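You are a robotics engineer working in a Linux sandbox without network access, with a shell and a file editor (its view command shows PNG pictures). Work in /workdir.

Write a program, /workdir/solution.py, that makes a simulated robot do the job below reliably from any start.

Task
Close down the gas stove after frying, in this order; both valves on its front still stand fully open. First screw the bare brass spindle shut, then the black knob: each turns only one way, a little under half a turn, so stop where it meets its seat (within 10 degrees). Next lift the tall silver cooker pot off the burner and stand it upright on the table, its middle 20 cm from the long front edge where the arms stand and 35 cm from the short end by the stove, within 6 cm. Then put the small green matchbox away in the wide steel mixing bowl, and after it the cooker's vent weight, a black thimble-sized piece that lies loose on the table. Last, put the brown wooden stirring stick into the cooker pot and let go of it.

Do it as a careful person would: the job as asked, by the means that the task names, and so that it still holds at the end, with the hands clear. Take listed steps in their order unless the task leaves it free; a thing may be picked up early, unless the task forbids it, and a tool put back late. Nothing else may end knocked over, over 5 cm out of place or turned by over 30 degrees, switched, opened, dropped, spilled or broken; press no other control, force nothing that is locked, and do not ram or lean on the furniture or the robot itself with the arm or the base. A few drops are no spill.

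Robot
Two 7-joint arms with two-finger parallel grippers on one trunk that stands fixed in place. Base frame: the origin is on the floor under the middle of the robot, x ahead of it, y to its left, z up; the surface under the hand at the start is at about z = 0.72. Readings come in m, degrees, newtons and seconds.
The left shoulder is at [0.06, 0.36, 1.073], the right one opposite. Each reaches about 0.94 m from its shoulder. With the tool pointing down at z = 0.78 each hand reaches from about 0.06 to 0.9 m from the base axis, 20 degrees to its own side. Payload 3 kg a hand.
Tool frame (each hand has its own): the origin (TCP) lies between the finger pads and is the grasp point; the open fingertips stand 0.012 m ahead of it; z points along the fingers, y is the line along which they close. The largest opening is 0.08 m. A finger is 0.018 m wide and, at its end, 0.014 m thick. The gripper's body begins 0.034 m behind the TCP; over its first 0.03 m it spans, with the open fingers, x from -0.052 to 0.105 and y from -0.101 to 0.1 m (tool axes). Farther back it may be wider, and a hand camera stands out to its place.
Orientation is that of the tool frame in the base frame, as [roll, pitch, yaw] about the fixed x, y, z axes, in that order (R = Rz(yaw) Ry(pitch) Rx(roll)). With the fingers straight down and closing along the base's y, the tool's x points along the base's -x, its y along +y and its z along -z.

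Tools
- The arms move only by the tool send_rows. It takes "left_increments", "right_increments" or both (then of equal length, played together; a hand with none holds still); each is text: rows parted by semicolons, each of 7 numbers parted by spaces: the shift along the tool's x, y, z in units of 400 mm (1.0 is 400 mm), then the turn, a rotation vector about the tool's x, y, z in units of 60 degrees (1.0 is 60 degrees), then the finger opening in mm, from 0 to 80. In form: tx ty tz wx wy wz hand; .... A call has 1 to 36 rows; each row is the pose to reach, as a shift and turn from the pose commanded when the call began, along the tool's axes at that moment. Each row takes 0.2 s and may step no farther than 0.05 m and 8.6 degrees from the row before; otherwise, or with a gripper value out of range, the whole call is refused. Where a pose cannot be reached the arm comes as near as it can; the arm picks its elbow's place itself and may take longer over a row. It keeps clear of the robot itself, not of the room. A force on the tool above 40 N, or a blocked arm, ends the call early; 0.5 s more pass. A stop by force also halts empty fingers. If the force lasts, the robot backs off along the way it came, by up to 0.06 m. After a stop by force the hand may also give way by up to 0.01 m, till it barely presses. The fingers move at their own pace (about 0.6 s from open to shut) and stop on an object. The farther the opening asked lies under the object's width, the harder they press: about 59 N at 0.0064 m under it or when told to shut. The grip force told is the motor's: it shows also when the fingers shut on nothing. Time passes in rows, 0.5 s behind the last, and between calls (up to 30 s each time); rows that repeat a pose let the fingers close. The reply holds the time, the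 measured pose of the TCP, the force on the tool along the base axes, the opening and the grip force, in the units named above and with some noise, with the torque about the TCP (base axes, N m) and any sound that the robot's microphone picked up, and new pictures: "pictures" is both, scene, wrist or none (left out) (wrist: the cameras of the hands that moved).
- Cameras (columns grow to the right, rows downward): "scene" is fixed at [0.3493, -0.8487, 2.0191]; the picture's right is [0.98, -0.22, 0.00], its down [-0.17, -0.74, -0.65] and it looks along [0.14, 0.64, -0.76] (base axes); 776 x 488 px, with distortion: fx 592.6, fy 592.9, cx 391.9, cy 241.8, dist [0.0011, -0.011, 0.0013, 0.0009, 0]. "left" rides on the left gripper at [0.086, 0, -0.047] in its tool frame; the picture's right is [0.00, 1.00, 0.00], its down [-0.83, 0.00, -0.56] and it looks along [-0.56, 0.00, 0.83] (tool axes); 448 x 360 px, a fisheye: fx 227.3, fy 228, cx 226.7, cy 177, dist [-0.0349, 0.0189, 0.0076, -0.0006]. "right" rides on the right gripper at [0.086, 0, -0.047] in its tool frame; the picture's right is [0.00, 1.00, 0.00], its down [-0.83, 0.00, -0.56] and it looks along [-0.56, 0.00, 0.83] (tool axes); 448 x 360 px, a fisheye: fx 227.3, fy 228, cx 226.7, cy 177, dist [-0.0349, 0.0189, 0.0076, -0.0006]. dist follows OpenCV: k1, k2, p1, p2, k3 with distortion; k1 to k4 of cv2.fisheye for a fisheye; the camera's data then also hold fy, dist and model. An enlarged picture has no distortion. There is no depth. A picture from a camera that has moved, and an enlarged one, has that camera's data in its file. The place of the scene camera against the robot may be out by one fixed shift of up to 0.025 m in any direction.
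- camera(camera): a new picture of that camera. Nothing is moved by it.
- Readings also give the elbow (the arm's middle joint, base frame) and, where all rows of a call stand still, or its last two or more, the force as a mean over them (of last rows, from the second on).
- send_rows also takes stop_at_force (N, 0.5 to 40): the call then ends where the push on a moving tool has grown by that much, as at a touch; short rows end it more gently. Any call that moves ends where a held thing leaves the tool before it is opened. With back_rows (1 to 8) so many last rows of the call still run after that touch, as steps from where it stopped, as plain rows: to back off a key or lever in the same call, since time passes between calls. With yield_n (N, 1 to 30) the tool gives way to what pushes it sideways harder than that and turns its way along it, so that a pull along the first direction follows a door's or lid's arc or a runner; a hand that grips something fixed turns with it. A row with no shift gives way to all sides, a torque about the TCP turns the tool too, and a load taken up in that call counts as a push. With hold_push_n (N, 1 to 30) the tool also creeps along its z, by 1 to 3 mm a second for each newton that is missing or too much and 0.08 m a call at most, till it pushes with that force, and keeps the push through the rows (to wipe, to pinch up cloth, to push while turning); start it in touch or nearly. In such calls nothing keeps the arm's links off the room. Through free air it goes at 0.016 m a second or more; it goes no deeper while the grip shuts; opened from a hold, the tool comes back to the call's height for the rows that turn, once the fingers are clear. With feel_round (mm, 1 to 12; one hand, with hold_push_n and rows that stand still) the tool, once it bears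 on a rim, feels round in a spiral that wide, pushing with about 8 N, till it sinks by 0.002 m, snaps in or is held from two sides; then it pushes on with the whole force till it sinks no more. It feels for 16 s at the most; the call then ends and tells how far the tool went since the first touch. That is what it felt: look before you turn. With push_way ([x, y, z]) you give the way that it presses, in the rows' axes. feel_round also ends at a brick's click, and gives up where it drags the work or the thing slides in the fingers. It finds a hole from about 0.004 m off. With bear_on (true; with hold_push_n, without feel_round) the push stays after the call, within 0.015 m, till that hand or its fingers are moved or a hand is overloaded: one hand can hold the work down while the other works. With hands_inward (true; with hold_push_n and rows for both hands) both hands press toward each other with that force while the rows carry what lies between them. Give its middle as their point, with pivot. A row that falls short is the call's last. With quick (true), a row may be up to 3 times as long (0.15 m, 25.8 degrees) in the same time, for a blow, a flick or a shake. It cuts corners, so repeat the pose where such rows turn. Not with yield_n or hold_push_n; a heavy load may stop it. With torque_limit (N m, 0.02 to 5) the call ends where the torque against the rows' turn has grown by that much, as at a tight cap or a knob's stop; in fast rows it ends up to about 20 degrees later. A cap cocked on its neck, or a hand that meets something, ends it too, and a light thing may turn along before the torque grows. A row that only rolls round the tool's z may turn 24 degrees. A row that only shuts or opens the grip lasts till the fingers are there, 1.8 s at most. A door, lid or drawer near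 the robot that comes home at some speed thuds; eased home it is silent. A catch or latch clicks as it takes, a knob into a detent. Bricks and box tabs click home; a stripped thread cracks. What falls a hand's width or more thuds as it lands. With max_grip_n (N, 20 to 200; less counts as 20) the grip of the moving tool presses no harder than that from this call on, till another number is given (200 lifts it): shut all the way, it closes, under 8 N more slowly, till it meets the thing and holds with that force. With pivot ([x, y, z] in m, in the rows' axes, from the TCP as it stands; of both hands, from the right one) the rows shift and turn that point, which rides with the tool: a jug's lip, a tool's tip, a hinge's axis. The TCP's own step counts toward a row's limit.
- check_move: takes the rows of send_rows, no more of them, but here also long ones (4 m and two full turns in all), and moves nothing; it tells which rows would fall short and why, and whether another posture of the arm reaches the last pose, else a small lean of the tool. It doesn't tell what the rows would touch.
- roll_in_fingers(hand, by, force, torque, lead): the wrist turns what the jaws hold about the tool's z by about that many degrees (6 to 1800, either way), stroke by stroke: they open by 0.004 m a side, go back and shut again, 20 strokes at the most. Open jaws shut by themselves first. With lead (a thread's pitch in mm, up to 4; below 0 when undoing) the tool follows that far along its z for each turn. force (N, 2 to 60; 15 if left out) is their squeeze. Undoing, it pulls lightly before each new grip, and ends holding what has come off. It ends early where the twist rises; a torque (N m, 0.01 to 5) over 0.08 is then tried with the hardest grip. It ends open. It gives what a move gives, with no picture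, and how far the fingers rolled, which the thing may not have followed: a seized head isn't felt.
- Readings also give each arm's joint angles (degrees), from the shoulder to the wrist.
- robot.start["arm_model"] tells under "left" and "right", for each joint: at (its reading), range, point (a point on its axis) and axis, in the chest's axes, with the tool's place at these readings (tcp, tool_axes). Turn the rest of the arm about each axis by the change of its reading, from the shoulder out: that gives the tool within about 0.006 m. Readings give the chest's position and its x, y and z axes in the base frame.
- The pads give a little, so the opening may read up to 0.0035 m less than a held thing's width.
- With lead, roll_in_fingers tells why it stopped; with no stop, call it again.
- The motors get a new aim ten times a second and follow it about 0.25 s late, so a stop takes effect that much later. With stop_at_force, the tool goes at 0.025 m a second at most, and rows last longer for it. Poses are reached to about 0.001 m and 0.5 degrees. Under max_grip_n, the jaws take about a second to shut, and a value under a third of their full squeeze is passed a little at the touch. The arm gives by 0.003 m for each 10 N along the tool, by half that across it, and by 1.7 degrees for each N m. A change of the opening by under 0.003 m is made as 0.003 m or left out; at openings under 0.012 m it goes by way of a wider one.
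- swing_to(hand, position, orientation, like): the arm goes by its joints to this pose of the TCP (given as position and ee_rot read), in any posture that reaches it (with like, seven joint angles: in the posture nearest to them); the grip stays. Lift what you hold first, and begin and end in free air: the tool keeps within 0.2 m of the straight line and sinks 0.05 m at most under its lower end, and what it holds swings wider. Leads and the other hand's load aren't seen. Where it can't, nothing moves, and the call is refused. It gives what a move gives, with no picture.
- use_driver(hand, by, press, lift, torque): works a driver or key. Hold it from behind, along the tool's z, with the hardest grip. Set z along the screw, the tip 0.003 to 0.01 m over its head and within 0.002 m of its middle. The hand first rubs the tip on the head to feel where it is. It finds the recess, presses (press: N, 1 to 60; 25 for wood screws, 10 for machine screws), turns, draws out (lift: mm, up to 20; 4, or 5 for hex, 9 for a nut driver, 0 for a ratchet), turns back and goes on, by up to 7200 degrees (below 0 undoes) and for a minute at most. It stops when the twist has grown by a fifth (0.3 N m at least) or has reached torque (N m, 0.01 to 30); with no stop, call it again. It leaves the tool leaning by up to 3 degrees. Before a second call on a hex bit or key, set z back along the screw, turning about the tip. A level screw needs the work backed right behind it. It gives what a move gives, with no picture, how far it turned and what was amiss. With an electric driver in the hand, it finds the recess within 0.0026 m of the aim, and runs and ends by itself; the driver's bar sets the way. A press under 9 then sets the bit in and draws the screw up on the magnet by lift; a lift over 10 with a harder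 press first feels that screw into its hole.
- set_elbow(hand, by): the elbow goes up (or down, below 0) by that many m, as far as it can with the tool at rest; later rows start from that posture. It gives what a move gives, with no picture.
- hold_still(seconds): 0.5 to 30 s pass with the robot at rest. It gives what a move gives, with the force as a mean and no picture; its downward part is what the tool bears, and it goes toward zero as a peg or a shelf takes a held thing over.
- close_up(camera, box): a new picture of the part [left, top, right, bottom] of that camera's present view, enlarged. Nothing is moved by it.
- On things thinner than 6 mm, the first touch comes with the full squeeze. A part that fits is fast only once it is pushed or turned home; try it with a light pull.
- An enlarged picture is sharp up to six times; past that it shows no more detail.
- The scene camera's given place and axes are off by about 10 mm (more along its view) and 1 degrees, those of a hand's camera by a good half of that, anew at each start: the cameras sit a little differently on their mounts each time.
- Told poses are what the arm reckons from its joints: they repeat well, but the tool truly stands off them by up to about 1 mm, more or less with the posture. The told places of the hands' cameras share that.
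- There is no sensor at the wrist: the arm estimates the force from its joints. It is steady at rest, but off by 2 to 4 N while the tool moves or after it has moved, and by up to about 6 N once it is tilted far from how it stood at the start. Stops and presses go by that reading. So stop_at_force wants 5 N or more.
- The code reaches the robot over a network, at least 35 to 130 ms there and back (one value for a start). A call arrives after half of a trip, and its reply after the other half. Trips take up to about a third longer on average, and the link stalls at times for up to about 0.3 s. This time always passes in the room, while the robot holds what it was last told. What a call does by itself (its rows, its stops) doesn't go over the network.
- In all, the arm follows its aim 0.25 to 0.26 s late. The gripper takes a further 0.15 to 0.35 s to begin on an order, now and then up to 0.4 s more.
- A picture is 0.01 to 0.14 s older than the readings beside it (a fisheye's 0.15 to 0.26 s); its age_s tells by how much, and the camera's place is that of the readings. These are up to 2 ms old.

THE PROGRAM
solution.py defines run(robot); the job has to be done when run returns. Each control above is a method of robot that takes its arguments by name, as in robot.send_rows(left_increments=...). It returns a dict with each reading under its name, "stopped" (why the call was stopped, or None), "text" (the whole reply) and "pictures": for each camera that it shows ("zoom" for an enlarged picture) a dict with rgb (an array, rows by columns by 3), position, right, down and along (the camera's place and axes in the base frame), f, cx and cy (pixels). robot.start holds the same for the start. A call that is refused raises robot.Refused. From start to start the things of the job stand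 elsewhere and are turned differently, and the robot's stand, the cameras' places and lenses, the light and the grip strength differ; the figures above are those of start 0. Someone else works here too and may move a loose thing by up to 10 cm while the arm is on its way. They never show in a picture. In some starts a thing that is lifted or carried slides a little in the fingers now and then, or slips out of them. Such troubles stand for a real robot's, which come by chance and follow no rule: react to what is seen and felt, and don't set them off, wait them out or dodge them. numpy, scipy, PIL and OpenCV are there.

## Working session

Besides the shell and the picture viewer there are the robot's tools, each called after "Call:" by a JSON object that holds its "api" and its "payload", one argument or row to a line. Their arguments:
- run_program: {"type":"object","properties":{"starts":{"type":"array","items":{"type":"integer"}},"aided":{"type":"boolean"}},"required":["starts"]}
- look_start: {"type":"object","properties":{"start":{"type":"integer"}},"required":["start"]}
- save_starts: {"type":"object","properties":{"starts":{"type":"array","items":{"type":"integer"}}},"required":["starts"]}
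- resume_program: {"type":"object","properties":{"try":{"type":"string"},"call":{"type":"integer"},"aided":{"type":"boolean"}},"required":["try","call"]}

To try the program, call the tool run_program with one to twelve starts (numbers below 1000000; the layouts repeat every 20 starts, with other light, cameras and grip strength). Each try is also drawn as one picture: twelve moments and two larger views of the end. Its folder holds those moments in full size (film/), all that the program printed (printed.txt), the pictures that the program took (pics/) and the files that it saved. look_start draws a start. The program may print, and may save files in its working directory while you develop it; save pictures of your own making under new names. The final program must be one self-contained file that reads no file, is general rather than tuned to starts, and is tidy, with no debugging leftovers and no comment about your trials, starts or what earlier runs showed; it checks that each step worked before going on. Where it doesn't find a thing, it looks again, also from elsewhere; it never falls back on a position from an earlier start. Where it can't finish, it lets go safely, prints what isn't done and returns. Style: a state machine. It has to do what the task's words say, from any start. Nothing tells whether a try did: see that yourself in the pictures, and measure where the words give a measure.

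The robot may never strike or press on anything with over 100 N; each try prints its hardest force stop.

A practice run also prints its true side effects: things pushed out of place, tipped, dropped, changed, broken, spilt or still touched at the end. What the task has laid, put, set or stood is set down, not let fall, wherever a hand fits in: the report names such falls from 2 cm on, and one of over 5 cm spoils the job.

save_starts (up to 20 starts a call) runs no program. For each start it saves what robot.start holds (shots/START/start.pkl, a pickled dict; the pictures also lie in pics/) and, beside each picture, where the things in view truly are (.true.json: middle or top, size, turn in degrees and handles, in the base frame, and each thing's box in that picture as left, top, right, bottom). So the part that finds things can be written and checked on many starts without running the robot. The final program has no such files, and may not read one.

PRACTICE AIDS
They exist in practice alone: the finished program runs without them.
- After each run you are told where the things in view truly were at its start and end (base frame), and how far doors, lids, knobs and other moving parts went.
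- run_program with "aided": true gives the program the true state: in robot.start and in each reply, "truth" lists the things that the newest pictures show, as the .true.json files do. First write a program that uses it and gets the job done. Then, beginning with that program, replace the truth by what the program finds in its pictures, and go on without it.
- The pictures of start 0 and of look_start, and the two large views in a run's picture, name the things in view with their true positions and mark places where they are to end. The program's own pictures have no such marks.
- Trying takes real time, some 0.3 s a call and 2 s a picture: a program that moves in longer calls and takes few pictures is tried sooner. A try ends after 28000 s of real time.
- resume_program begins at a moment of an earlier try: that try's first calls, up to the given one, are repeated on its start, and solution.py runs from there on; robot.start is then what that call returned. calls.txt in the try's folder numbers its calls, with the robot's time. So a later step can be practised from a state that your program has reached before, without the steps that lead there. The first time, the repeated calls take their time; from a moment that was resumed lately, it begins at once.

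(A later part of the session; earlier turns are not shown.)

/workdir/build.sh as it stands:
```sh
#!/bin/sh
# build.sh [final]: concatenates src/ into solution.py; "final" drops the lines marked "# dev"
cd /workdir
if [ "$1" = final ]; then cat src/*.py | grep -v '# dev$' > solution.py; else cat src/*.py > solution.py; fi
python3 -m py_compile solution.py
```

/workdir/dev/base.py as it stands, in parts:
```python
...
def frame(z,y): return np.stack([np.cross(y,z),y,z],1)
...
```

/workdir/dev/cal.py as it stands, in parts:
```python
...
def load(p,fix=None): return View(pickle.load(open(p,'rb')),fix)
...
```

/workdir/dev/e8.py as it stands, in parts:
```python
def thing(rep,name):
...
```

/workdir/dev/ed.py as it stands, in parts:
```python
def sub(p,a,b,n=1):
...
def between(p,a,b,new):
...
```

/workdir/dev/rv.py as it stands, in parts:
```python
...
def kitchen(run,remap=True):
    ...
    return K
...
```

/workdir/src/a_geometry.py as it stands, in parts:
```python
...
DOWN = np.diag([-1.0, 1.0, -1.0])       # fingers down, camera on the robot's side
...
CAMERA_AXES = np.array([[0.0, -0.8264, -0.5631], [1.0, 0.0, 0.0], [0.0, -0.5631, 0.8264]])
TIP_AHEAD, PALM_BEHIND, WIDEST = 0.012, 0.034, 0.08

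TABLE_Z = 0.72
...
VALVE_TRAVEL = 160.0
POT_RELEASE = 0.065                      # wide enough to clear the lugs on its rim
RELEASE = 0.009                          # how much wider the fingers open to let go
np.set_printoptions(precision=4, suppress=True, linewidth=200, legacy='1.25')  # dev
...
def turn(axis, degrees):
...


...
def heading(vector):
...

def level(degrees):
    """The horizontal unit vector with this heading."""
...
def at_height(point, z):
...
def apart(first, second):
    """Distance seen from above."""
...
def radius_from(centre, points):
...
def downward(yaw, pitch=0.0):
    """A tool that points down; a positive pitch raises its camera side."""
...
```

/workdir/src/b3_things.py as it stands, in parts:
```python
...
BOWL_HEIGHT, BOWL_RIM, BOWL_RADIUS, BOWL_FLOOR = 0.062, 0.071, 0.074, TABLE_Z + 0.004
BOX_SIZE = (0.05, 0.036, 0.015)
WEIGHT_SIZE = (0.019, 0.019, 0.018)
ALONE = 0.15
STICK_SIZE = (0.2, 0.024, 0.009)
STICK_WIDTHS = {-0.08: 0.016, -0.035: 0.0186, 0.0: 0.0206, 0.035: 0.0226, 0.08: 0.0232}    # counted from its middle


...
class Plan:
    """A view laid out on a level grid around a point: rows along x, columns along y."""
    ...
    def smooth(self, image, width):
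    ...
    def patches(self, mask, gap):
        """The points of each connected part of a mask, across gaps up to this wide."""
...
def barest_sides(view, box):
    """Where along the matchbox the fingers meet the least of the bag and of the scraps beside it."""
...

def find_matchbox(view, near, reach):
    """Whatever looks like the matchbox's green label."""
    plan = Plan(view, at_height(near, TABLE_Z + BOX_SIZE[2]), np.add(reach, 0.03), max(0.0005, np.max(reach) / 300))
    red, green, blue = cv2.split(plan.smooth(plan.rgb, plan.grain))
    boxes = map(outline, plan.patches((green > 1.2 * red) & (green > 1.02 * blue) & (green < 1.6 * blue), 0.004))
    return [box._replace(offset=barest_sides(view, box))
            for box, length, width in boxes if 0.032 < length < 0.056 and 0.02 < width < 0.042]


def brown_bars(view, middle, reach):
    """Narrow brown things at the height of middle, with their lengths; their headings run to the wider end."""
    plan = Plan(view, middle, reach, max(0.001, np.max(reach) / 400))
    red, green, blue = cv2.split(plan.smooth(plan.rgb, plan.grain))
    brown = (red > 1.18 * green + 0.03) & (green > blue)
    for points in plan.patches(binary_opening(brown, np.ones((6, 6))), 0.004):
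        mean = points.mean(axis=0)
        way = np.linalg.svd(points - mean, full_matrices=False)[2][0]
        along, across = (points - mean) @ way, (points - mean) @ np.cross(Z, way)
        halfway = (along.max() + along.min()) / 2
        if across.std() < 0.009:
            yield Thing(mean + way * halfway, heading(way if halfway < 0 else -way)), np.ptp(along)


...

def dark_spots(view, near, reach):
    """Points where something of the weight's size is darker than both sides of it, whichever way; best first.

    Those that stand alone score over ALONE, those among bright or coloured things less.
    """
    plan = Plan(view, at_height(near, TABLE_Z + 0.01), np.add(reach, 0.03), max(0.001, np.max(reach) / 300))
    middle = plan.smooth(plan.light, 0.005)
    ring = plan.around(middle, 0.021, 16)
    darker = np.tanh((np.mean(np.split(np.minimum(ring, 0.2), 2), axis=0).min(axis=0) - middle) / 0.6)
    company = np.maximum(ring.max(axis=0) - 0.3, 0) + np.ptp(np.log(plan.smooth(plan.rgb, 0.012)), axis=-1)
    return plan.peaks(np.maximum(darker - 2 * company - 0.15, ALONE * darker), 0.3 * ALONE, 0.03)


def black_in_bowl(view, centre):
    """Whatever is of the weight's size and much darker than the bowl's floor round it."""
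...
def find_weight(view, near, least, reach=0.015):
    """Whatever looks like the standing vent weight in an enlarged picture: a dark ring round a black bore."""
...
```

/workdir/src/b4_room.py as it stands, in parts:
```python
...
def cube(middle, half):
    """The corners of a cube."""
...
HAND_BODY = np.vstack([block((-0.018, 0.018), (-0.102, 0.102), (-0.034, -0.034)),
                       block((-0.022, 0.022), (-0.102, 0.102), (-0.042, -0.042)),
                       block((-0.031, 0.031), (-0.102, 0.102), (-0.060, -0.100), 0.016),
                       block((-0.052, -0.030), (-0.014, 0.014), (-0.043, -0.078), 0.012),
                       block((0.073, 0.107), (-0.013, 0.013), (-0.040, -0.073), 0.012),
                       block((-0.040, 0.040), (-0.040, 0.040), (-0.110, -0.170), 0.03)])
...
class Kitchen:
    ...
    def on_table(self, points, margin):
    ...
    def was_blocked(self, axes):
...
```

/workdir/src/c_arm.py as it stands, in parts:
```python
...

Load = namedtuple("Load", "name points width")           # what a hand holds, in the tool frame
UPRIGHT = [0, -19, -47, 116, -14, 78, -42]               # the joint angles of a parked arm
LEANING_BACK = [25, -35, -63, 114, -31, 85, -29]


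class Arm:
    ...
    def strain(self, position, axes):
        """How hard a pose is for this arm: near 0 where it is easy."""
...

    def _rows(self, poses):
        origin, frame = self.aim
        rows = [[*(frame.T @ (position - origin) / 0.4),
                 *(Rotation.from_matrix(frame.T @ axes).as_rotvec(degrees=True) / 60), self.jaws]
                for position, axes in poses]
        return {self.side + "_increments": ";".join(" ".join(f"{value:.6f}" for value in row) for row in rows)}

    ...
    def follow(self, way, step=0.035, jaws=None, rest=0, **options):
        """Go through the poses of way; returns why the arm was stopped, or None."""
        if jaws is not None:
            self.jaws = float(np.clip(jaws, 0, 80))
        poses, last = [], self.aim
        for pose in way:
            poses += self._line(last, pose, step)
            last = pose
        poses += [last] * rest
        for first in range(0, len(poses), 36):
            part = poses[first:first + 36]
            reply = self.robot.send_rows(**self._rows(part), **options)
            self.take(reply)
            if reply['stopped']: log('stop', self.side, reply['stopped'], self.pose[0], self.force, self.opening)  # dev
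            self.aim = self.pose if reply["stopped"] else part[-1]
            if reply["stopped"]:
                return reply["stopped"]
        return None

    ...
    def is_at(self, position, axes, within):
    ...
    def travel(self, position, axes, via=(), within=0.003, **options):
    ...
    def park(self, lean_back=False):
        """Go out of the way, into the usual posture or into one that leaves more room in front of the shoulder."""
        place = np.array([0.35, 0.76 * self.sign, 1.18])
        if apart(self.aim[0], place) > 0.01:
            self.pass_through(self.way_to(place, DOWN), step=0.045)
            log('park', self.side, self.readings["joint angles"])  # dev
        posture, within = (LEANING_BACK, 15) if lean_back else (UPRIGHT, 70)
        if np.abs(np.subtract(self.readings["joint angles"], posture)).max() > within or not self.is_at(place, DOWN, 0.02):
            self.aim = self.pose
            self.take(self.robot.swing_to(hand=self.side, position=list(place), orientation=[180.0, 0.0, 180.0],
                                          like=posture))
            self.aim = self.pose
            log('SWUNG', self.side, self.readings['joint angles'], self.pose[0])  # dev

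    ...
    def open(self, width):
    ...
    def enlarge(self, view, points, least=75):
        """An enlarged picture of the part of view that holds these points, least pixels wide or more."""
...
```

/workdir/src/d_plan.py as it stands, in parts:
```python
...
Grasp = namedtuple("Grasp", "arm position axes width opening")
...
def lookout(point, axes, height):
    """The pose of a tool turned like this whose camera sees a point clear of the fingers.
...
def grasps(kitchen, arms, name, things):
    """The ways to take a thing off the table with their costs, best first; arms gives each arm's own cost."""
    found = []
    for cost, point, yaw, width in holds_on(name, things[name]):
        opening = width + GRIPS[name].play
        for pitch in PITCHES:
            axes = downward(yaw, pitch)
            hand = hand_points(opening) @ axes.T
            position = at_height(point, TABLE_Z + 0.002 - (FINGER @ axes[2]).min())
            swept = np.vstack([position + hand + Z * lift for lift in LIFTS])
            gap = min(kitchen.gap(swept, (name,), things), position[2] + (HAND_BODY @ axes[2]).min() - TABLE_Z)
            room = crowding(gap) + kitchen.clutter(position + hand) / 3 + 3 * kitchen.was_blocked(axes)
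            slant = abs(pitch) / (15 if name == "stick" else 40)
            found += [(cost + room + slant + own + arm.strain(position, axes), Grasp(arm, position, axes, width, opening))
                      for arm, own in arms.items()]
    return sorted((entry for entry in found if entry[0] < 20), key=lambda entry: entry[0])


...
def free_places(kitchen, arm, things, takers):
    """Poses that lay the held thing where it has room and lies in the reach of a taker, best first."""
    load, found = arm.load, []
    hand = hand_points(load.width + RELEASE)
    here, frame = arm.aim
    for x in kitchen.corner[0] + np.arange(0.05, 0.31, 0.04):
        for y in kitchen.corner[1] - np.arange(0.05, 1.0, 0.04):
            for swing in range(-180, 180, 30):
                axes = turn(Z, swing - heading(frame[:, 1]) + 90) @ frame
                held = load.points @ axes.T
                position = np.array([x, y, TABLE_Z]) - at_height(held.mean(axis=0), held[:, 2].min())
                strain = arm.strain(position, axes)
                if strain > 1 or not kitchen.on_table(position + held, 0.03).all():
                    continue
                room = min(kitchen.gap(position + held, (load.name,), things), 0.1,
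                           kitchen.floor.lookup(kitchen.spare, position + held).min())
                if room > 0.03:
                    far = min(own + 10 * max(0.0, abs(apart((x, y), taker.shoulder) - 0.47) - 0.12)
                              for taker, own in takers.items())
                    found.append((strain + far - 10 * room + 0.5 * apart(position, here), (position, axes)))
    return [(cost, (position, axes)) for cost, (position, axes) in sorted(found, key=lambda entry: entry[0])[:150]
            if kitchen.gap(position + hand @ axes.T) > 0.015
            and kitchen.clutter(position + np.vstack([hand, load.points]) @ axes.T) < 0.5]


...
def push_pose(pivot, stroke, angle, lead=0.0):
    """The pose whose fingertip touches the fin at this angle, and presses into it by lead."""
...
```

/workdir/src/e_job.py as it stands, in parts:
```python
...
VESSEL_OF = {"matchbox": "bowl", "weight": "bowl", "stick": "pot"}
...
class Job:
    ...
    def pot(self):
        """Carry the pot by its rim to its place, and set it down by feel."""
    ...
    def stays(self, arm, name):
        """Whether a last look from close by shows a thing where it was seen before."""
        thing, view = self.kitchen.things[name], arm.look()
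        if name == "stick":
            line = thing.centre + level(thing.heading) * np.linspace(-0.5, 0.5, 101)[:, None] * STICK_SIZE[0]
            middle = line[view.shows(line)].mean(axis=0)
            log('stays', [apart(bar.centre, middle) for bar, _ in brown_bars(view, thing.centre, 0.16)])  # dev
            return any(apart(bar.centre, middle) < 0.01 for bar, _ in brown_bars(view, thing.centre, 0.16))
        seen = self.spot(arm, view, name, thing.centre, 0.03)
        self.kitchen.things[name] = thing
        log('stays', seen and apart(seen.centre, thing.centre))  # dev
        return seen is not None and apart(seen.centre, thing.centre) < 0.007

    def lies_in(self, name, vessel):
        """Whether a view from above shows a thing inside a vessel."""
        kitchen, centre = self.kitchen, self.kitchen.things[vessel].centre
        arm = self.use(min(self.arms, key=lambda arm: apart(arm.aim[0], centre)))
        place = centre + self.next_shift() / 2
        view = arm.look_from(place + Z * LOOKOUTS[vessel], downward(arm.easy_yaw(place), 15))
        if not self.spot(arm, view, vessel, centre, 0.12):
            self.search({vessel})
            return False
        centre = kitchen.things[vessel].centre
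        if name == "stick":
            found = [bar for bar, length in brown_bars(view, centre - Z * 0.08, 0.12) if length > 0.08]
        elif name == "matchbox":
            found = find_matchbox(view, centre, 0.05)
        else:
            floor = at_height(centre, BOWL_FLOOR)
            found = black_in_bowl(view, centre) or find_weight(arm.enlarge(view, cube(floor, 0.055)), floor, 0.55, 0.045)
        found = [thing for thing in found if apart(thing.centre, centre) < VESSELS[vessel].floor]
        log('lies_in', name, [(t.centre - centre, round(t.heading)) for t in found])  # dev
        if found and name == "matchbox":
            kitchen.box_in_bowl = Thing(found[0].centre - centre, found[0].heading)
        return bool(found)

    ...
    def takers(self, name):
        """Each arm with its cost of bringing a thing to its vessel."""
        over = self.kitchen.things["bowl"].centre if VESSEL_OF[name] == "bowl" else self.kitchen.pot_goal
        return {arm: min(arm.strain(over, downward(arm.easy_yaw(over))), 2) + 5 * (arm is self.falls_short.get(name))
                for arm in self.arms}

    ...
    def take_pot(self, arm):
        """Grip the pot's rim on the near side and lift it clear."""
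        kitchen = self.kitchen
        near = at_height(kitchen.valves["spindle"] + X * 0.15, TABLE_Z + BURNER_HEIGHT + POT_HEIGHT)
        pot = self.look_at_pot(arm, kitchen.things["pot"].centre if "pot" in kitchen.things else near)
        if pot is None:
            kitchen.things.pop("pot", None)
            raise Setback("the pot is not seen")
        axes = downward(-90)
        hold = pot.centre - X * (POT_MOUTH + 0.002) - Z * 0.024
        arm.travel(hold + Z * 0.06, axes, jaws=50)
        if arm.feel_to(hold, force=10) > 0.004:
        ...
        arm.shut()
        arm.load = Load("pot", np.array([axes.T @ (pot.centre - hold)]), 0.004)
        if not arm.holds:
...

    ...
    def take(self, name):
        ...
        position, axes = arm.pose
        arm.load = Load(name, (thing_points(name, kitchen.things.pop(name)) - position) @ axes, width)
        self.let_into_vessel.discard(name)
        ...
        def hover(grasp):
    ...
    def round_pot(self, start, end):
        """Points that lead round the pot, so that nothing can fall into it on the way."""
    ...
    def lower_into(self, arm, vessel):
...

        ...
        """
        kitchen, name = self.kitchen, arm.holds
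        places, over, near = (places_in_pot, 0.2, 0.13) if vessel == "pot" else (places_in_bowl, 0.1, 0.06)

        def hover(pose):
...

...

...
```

View /workdir/v/m.png

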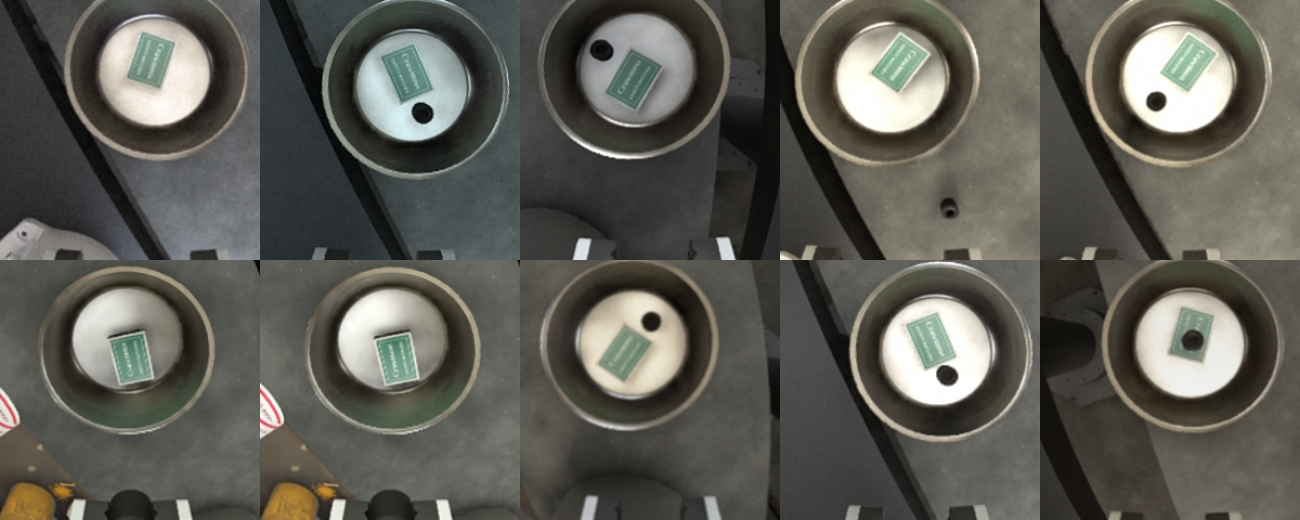

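```bash
cd /workdir && cat dev/ed.py && rm -rf /tmp/src_059 && cp -r src /tmp/src_059 && cat > /tmp/e.py <<'EOF'
exec(open('/workdir/dev/ed.py').read())
between('b3','def find_matchbox','def brown_bars','''def labels(plan, mask):
    """The parts of a mask that have the size of the matchbox's label."""
    boxes = map(outline, plan.patches(mask, 0.004))
    return [box for box, length, width in boxes if 0.032 < length < 0.056 and 0.02 < width < 0.042]


def find_matchbox(view, near, reach):
    """Whatever looks like the matchbox's green label."""
    grain = max(0.0005, np.max(reach) / 300)
    plan = Plan(view, at_height(near, TABLE_Z + BOX_SIZE[2]), np.add(reach, 0.03), grain)
    red, green, blue = cv2.split(plan.smooth(plan.rgb, grain))
    boxes = labels(plan, (green > 1.2 * red) & (green > 1.02 * blue) & (green < 1.6 * blue))
    return [box._replace(offset=barest_sides(view, box)) for box in boxes]


def green_in_bowl(view, centre):
    """Whatever is of the label's size and greener than the bowl's floor; glare makes it pale there."""
    plan = Plan(view, at_height(centre, BOWL_FLOOR + BOX_SIZE[2]), 0.052, 0.0005)
    red, green, blue = cv2.split(plan.smooth(plan.rgb, plan.grain))
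    return labels(plan, (green > 1.12 * red) & (green > 1.02 * blue) & (radius_from(centre, plan.points) < 0.05))


''')
sub('e','found = find_matchbox(view, centre, 0.05)','found = green_in_bowl(view, centre)')
sub('c','''Load = namedtuple("Load", "name points width")           # what a hand holds, in the tool frame''',
 '''Load = namedtuple("Load", "name points width axes")      # points in the tool frame; the tool's axes as it took it''')
sub('e','''Load("pot", np.array([axes.T @ (pot.centre - hold)]), 0.004)''','''Load("pot", np.array([axes.T @ (pot.centre - hold)]), 0.004, axes)''')
sub('e','''- position) @ axes, width)''','''- position) @ axes, width, axes)''')
sub('d','''    here, frame = arm.aim
    for x in''','''    for x in''')
sub('d','''turn(Z, swing - heading(frame[:, 1]) + 90) @ frame''','''turn(Z, swing - heading(load.axes[:, 1]) + 90) @ load.axes''')
sub('d','''                    found.append((strain + far - 10 * room + 0.5 * apart(position, here), (position, axes)))''',
'''                    cramped = 20 * max(0.0, 0.35 - apart(position, arm.shoulder))
                    way = 0.5 * apart(position, arm.aim[0])
                    found.append((strain + far + cramped + way - 10 * room, (position, axes)))''')
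sub('d','''            gap = min(kitchen.gap(swept, (name,), things), position[2] + (HAND_BODY @ axes[2]).min() - TABLE_Z)
''','''            over_table = position[2] + (HAND_BODY @ axes[2]).min() - TABLE_Z
            gap = min(kitchen.gap(swept, (name,), things), 2 * over_table - 0.002)
''')
EOF
python3 /tmp/e.py && ./build.sh && cat src/b1_calib.py src/b2_valves.py
```

```text
def sub(p,a,b,n=1):
    p='/workdir/src/'+[f for f in __import__('os').listdir('/workdir/src') if f.startswith(p)][0]
    s=open(p).read(); assert a in s,(p,a); open(p,'w').write(s.replace(a,b) if n==0 else s.replace(a,b,n))
def between(p,a,b,new):
    p='/workdir/src/'+[f for f in __import__('os').listdir('/workdir/src') if f.startswith(p)][0]
    s=open(p).read(); i=s.index(a); j=s.index(b,i+1) if b else len(s); open(p,'w').write(s[:i]+new+s[j:])
# ---------------------------------------------------------------- edges

def edge_pixels(view, points, aside, reach, signed=True):
    """Where the picture has its strongest edge near each point of a model.

    The search runs up to reach pixels along the way from points to aside; a
    signed search wants it to get brighter that way. Returns the pixels, the
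    ways searched and the strengths.
    """
    pixels = view.project(points)
    ways = view.project(aside) - pixels
    along = np.gradient(pixels, axis=0)
    along /= np.linalg.norm(along, axis=1, keepdims=True)
    ways -= along * np.sum(ways * along, axis=1, keepdims=True)
    ways /= np.linalg.norm(ways, axis=1, keepdims=True)
    steps = np.arange(-reach, reach + 0.1, 0.25)
    lines = pixels[:, None] + ways[:, None] * steps[:, None]
    profile = sum(view.brightness(lines + along[:, None] * shift) for shift in (-1.5, 0, 1.5)) / 3
    slope = gaussian_filter1d(profile, 4.0, axis=1, order=1, mode="nearest") * 4
    slope = slope if signed else np.abs(slope)
    return pixels + ways * steps[slope.argmax(axis=1), None], ways, slope.max(axis=1)


# The two borders between a finger's black pad and its white shank, in the tool
# frame, with y counted from the pad's face.
PAD_BORDERS = np.array([[[0.0081, 0.0107, -0.0050], [0.0079, 0.0107, 0.0080]],
                        [[0.0070, 0.0076, -0.0058], [-0.0070, 0.0080, -0.0055]]])
TOWARD_WHITE = np.array([[0.0, 0.0015, 0.0], [0.0, 0.0012, -0.0010]])
MOUNT_SPREAD = np.array([0.005] * 3 + [0.008] * 3)


def pad_borders(finger):
    """Points along the borders of one wide open finger, and with each the step onto the white."""
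    for (start, end), step in zip(PAD_BORDERS, TOWARD_WHITE):
        mirror = np.array([1, finger, 1])
        yield (np.linspace(start, end, 16) + Y * WIDEST / 2) * mirror, step * mirror


def fit_mount(views):
    """How a hand camera really sits, or None.

    views holds an enlarged picture of each wide open finger, by its side.
    """
    borders = [(view, points, step) for finger, view in views.items() for points, step in pad_borders(finger)]

    def mounted(mount):
        for view in views.values():
            view.place(CAMERA_AT, CAMERA_AXES, mount)

    def misses(mount, found):
        mounted(mount)
        return np.concatenate([np.sum((view.project(points) - pixels) * ways, axis=1)
                               for (view, points, _), (pixels, ways, _) in zip(borders, found)])

    mounted(np.zeros(6))
    span = np.arange(-0.018, 0.0181, 0.001)
    shifts = np.stack(np.meshgrid(span, span, span), -1).reshape(-1, 3)
    contrast = np.zeros(len(shifts))
    for view, points, step in borders:
        seen = points[::5] - shifts[:, None] @ CAMERA_AXES.T
        white, black = (view.brightness(view.project(seen + side * step)) + 10 for side in (1, -1))
        contrast += np.clip(np.log(white / black), -0.5, 0.8).mean(axis=1)
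    near = cv2.blur(contrast.reshape((len(span),) * 3), (3, 3)).ravel()
    mount = np.concatenate([shifts[(contrast + near).argmax()], np.zeros(3)])
    for reach in (24, 8, 4):
        mounted(mount)
        found = [edge_pixels(view, points, points + step, reach) for view, points, step in borders]
        mount = least_squares(lambda m: np.concatenate([misses(m, found), 0.5 * m / MOUNT_SPREAD]),
                              mount, loss="soft_l1", f_scale=0.5, x_scale=0.001).x
    return mount if np.mean(np.abs(misses(mount, found)) < 1.5) > 0.8 else None


# ---------------------------------------------------------------- the valves

PANEL_OUT = turn(Y, 32) @ -X             # the stove's front leans back; the valves stand square to it
PANEL_UP = np.cross(Y, PANEL_OUT)
VALVE_HEIGHT = 0.068                     # of their feet over the table
SPINDLE_LENGTH, SPINDLE_RADIUS, SLOT_WIDTH = 0.022, 0.0035, 0.0018
FIN_TOP, FIN_REACH, FIN_HALF_WIDTH = 0.028, 0.018, 0.005
POINTER_RADIUS, POINTER_LENGTH, POINTER_WIDTH = 0.011, 0.011, 0.0023

Mark = namedtuple("Mark", "point angle")


def dial(angle):
    """A direction on the panel: 0 is up, and a valve shuts toward smaller angles."""
    return turn(PANEL_OUT, angle) @ PANEL_UP


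def facing_panel(side, up, roll):
    """A tool that points at the panel, camera below, leaning aside and up and rolled."""
    across = turn(PANEL_OUT, roll) @ Y
    lean = Rotation.from_rotvec(side * PANEL_UP + up * Y, degrees=True).as_matrix()
    return lean @ np.stack([np.cross(across, -PANEL_OUT), across, -PANEL_OUT], 1)


def find_mark(view, near, reach, tint, inside, size):
    """The place and the angle (to a half turn) of a pattern that lies parallel to the panel.

    tint maps colours to what stands out in the pattern; inside(along, across)
    gives the depth of a point in the pattern, and size is half its extent.
    """
    grain = 0.00015
    span, own = (np.arange(-round(half / grain), round(half / grain) + 1) * grain for half in (reach + size, size))
    patch = tint(view.sample(near + span[:, None, None] * PANEL_UP + span[:, None] * Y).astype(np.float32))
    up, aside = np.meshgrid(own, own, indexing="ij")

    def match(angle):
        cos, sin = math.cos(math.radians(angle)), math.sin(math.radians(angle))
        depth = inside(up * cos + aside * sin, aside * cos - up * sin)
        pattern = np.clip(depth / (2 * grain) + 0.5, 0, 1).astype(np.float32)
        scores = cv2.matchTemplate(patch, pattern, cv2.TM_CCOEFF_NORMED, mask=(depth > -0.002).astype(np.uint8))
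        scores = np.where(np.abs(scores) <= 1, scores, 0)
        return scores.max(), angle, np.unravel_index(scores.argmax(), scores.shape)

    _, angle, _ = max(match(angle) for angle in range(0, 180, 10))
    score, angle, (row, column) = max(match(angle + change) for change in range(-6, 7))
    if score < 0.7:
        return None
    return Mark(near + (span[row] + own[-1]) * PANEL_UP + (span[column] + own[-1]) * Y, angle)


def find_slot(view, near, reach):
    """The slotted end of the brass spindle."""
    return find_mark(view, near, reach, lambda rgb: rgb[..., 1] - rgb[..., 2],
                     lambda along, across: np.minimum(SPINDLE_RADIUS - np.hypot(along, across),
                                                      np.abs(across) - SLOT_WIDTH / 2), 0.0056)


def find_pointer(view, near, reach):
    """The white line on the knob's fin."""
    return find_mark(view, near, reach, lambda rgb: rgb.mean(axis=-1),
                     lambda along, across: np.minimum(POINTER_LENGTH / 2 - np.abs(along),
                                                      POINTER_WIDTH / 2 - np.abs(across)), 0.008)
```

```bash
cd /workdir && for f in src/*.py; do grep -v '# dev$' $f | awk -v f=$f 'length>120{print f": "$0}'; done; ./build.sh final; python3 - <<'EOF'
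import ast,re
s=open('/workdir/solution.py').read()
t=ast.parse(s)
from collections import Counter
words=Counter(re.findall(r'[A-Za-z_]\w*',s))
defs=set()
for n in ast.walk(t):
    if isinstance(n,(ast.FunctionDef,ast.ClassDef)): defs.add(n.name)
    if isinstance(n,ast.Name) and isinstance(n.ctx,ast.Store): defs.add(n.id)
    if isinstance(n,ast.alias): defs.add(n.asname or n.name)
    if isinstance(n,ast.Attribute) and isinstance(n.ctx,ast.Store): defs.add(n.attr)
print('once:',[d for d in defs if words[d]<2])
# unused locals
for f in ast.walk(t):
    if isinstance(f,ast.FunctionDef):
        st={n.id for n in ast.walk(f) if isinstance(n,ast.Name) and isinstance(n.ctx,ast.Store)}|{a.arg for a in f.args.args}
        ld={n.id for n in ast.walk(f) if isinstance(n,ast.Name) and isinstance(n.ctx,ast.Load)}
        u=st-ld-{'_','self'}
        if u: print(f.name,u)
import builtins
alld=defs|{a.arg for n in ast.walk(t) if isinstance(n,ast.arguments) for a in n.args+n.kwonlyargs+([n.kwarg] if n.kwarg else [])+([n.vararg] if n.vararg else [])}|set(dir(builtins))|{n.name for n in ast.walk(t) if isinstance(n,ast.ExceptHandler)}
print('undefined',{n.id for n in ast.walk(t) if isinstance(n,ast.Name)}-alld)
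print(len(s.splitlines()))
EOF
./build.sh
```

```text
src/b3_things.py:         steps = [np.round(level(angle)[:2] * radius / self.grain).astype(int) for angle in np.arange(count) * 360 / count]
src/b4_room.py:         odd = ((tint > 0.3) | (rough > 0.13) | (plan.light > 0.55) | (plan.light < -1.15)) & self.on_table(plan.points, 0.02)
src/c_arm.py:         effort = np.cumsum([0, *np.maximum(np.linalg.norm(np.diff(points, axis=0), axis=1) / step, swing / 5.5 / 200 + 1e-9)])
src/c_arm.py:                  Rotation.from_rotvec(lean0 + (lean1 - lean0) * part).as_matrix() @ downward(yaw0 + (yaw1 - yaw0) * part))
src/c_arm.py:         if np.abs(np.subtract(self.readings["joint angles"], posture)).max() > within or not self.is_at(place, DOWN, 0.02):
src/d_plan.py:             found += [(cost + room + slant + own + arm.strain(position, axes), Grasp(arm, position, axes, width, opening))
src/d_plan.py:                 found.append((10 * slope + arm.strain(position, axes) + 3 * kitchen.was_blocked(axes), (position, axes)))
src/e_job.py:             found = black_in_bowl(view, centre) or find_weight(arm.enlarge(view, cube(floor, 0.055)), floor, 0.55, 0.045)
src/e_job.py:             if arm.follow([push_pose(pivot, stroke, part, lead) for part in np.linspace(start, aimed, 4)[1:]], step=0.004):
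src/e_job.py:             return lookout(thing.centre, grasp.axes, 0.27) if name == "stick" else (grasp.position + Z * 0.14, grasp.axes)
src/e_job.py:             arm.travel(*hover(pose), self.round_pot(arm.aim[0], position) if vessel == "bowl" else (), step=0.025, within=0.008)
once: ['TIP_AHEAD', 'PALM_BEHIND']
undefined set()
1664
```

```bash
cd /workdir && cat > /tmp/e.py <<'EOF'
exec(open('/workdir/dev/ed.py').read())
sub('a','TIP_AHEAD, PALM_BEHIND, WIDEST = 0.012, 0.034, 0.08','WIDEST = 0.08')
sub('a','POT_RELEASE = 0.065                      # wide enough to clear the lugs on its rim','POT_RELEASE = 0.065                     # wide enough to clear the lugs on its rim')
sub('a','RELEASE = 0.009                          # how','RELEASE = 0.009                         # how')
sub('b3','''        steps = [np.round(level(angle)[:2] * radius / self.grain).astype(int) for angle in np.arange(count) * 360 / count]
''','''        steps = [np.round(level(360 * part / count)[:2] * radius / self.grain).astype(int) for part in range(count)]
''')
sub('b3','ALONE = 0.15\n','')
sub('b3','''def dark_spots(''','''ALONE = 0.15


def dark_spots(''')
sub('b4','''        odd = ((tint > 0.3) | (rough > 0.13) | (plan.light > 0.55) | (plan.light < -1.15)) & self.on_table(plan.points, 0.02)
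        odd = binary_closing(odd, np.ones((5, 5)))
''','''        odd = (tint > 0.3) | (rough > 0.13) | (plan.light > 0.55) | (plan.light < -1.15)
        odd = binary_closing(odd & self.on_table(plan.points, 0.02), np.ones((5, 5)))
''')
between('c','        effort = np.cumsum','    def _rows','''        lengths = np.linalg.norm(np.diff(points, axis=0), axis=1)
        effort = np.cumsum([0, *np.maximum(lengths / step, swing / ROW_TURN / len(lengths) + 1e-9)])
        stops = np.interp(np.linspace(0, effort[-1], math.ceil(effort[-1]) + 1)[1:], effort, parts)

        def pose(part):
            lean = Rotation.from_rotvec(lean0 + (lean1 - lean0) * part).as_matrix()
            position = np.array([np.interp(part, parts, column) for column in points.T])
            return position, lean @ downward(yaw0 + (yaw1 - yaw0) * part)

        return [pose(part) for part in stops]

''')
sub('c','''LEANING_BACK = [25, -35, -63, 114, -31, 85, -29]
''','''LEANING_BACK = [25, -35, -63, 114, -31, 85, -29]
ROW_TURN, MOST_ROWS = 5.5, 36
''')
sub('c','''        for first in range(0, len(poses), 36):
            part = poses[first:first + 36]''','''        for first in range(0, len(poses), MOST_ROWS):
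            part = poses[first:first + MOST_ROWS]''')
sub('c','''        if np.abs(np.subtract(self.readings["joint angles"], posture)).max() > within or not self.is_at(place, DOWN, 0.02):
''','''        drift = np.abs(np.subtract(self.readings["joint angles"], posture)).max()
        if drift > within or not self.is_at(place, DOWN, 0.02):
''')
sub('d','''            found += [(cost + room + slant + own + arm.strain(position, axes), Grasp(arm, position, axes, width, opening))
                      for arm, own in arms.items()]
''','''            for arm, own in arms.items():
                total = cost + room + slant + own + arm.strain(position, axes)
                found.append((total, Grasp(arm, position, axes, width, opening)))
''')
sub('d','''                found.append((10 * slope + arm.strain(position, axes) + 3 * kitchen.was_blocked(axes), (position, axes)))
''','''                cost = 10 * slope + arm.strain(position, axes) + 3 * kitchen.was_blocked(axes)
                found.append((cost, (position, axes)))
''')
sub('e','''            found = black_in_bowl(view, centre) or find_weight(arm.enlarge(view, cube(floor, 0.055)), floor, 0.55, 0.045)
''','''            found = (black_in_bowl(view, centre)
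                     or find_weight(arm.enlarge(view, cube(floor, 0.055)), floor, 0.55, 0.045))
''')
sub('e','''            if arm.follow([push_pose(pivot, stroke, part, lead) for part in np.linspace(start, aimed, 4)[1:]], step=0.004):
''','''            way = [push_pose(pivot, stroke, part, lead) for part in np.linspace(start, aimed, 4)[1:]]
            if arm.follow(way, step=0.004):
''')
sub('e','''            return lookout(thing.centre, grasp.axes, 0.27) if name == "stick" else (grasp.position + Z * 0.14, grasp.axes)
''','''            if name == "stick":
                return lookout(thing.centre, grasp.axes, 0.27)
            return grasp.position + Z * 0.14, grasp.axes
''')
sub('e','''            arm.travel(*hover(pose), self.round_pot(arm.aim[0], position) if vessel == "bowl" else (), step=0.025, within=0.008)
''','''            via = self.round_pot(arm.aim[0], position) if vessel == "bowl" else ()
            arm.travel(*hover(pose), via, step=0.025, within=0.008)
''')
sub('e','''        over = self.kitchen.things["bowl"].centre if VESSEL_OF[name] == "bowl" else self.kitchen.pot_goal
''','''        bowl = self.kitchen.things.get("bowl")
        over = bowl.centre if bowl and VESSEL_OF[name] == "bowl" else self.kitchen.pot_goal
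''')
sub('e','''        kitchen, name = self.kitchen, arm.holds

        def laid''','''        kitchen, name = self.kitchen, arm.load.name

        def laid''')
sub('e','''        kitchen, name = self.kitchen, arm.holds
        places,''','''        kitchen, name = self.kitchen, arm.load.name
        places,''')
EOF
python3 /tmp/e.py && ./build.sh && for f in src/*.py; do grep -v '# dev$' $f | awk -v f=$f 'length>120{print f": "$0}'; done; grep -n 'self.take(robot.start)\|def take' src/*.py
```

```text
src/c_arm.py:25:        self.take(robot.start)
src/c_arm.py:32:    def take(self, reply):
src/e_job.py:316:    def takers(self, name):
src/e_job.py:384:    def take_pot(self, arm):
src/e_job.py:431:    def take(self, name):
```

```bash
cd /workdir && sed -i 's/self\.take(robot\.start)/self.note(robot.start)/; s/def take(self, reply)/def note(self, reply)/; s/self\.take(reply)/self.note(reply)/; s/self\.take(self\.robot\.swing_to/self.note(self.robot.swing_to/' src/c_arm.py && grep -n 'take(' src/c_arm.py; ./build.sh && echo ok
```

```text
ok
```

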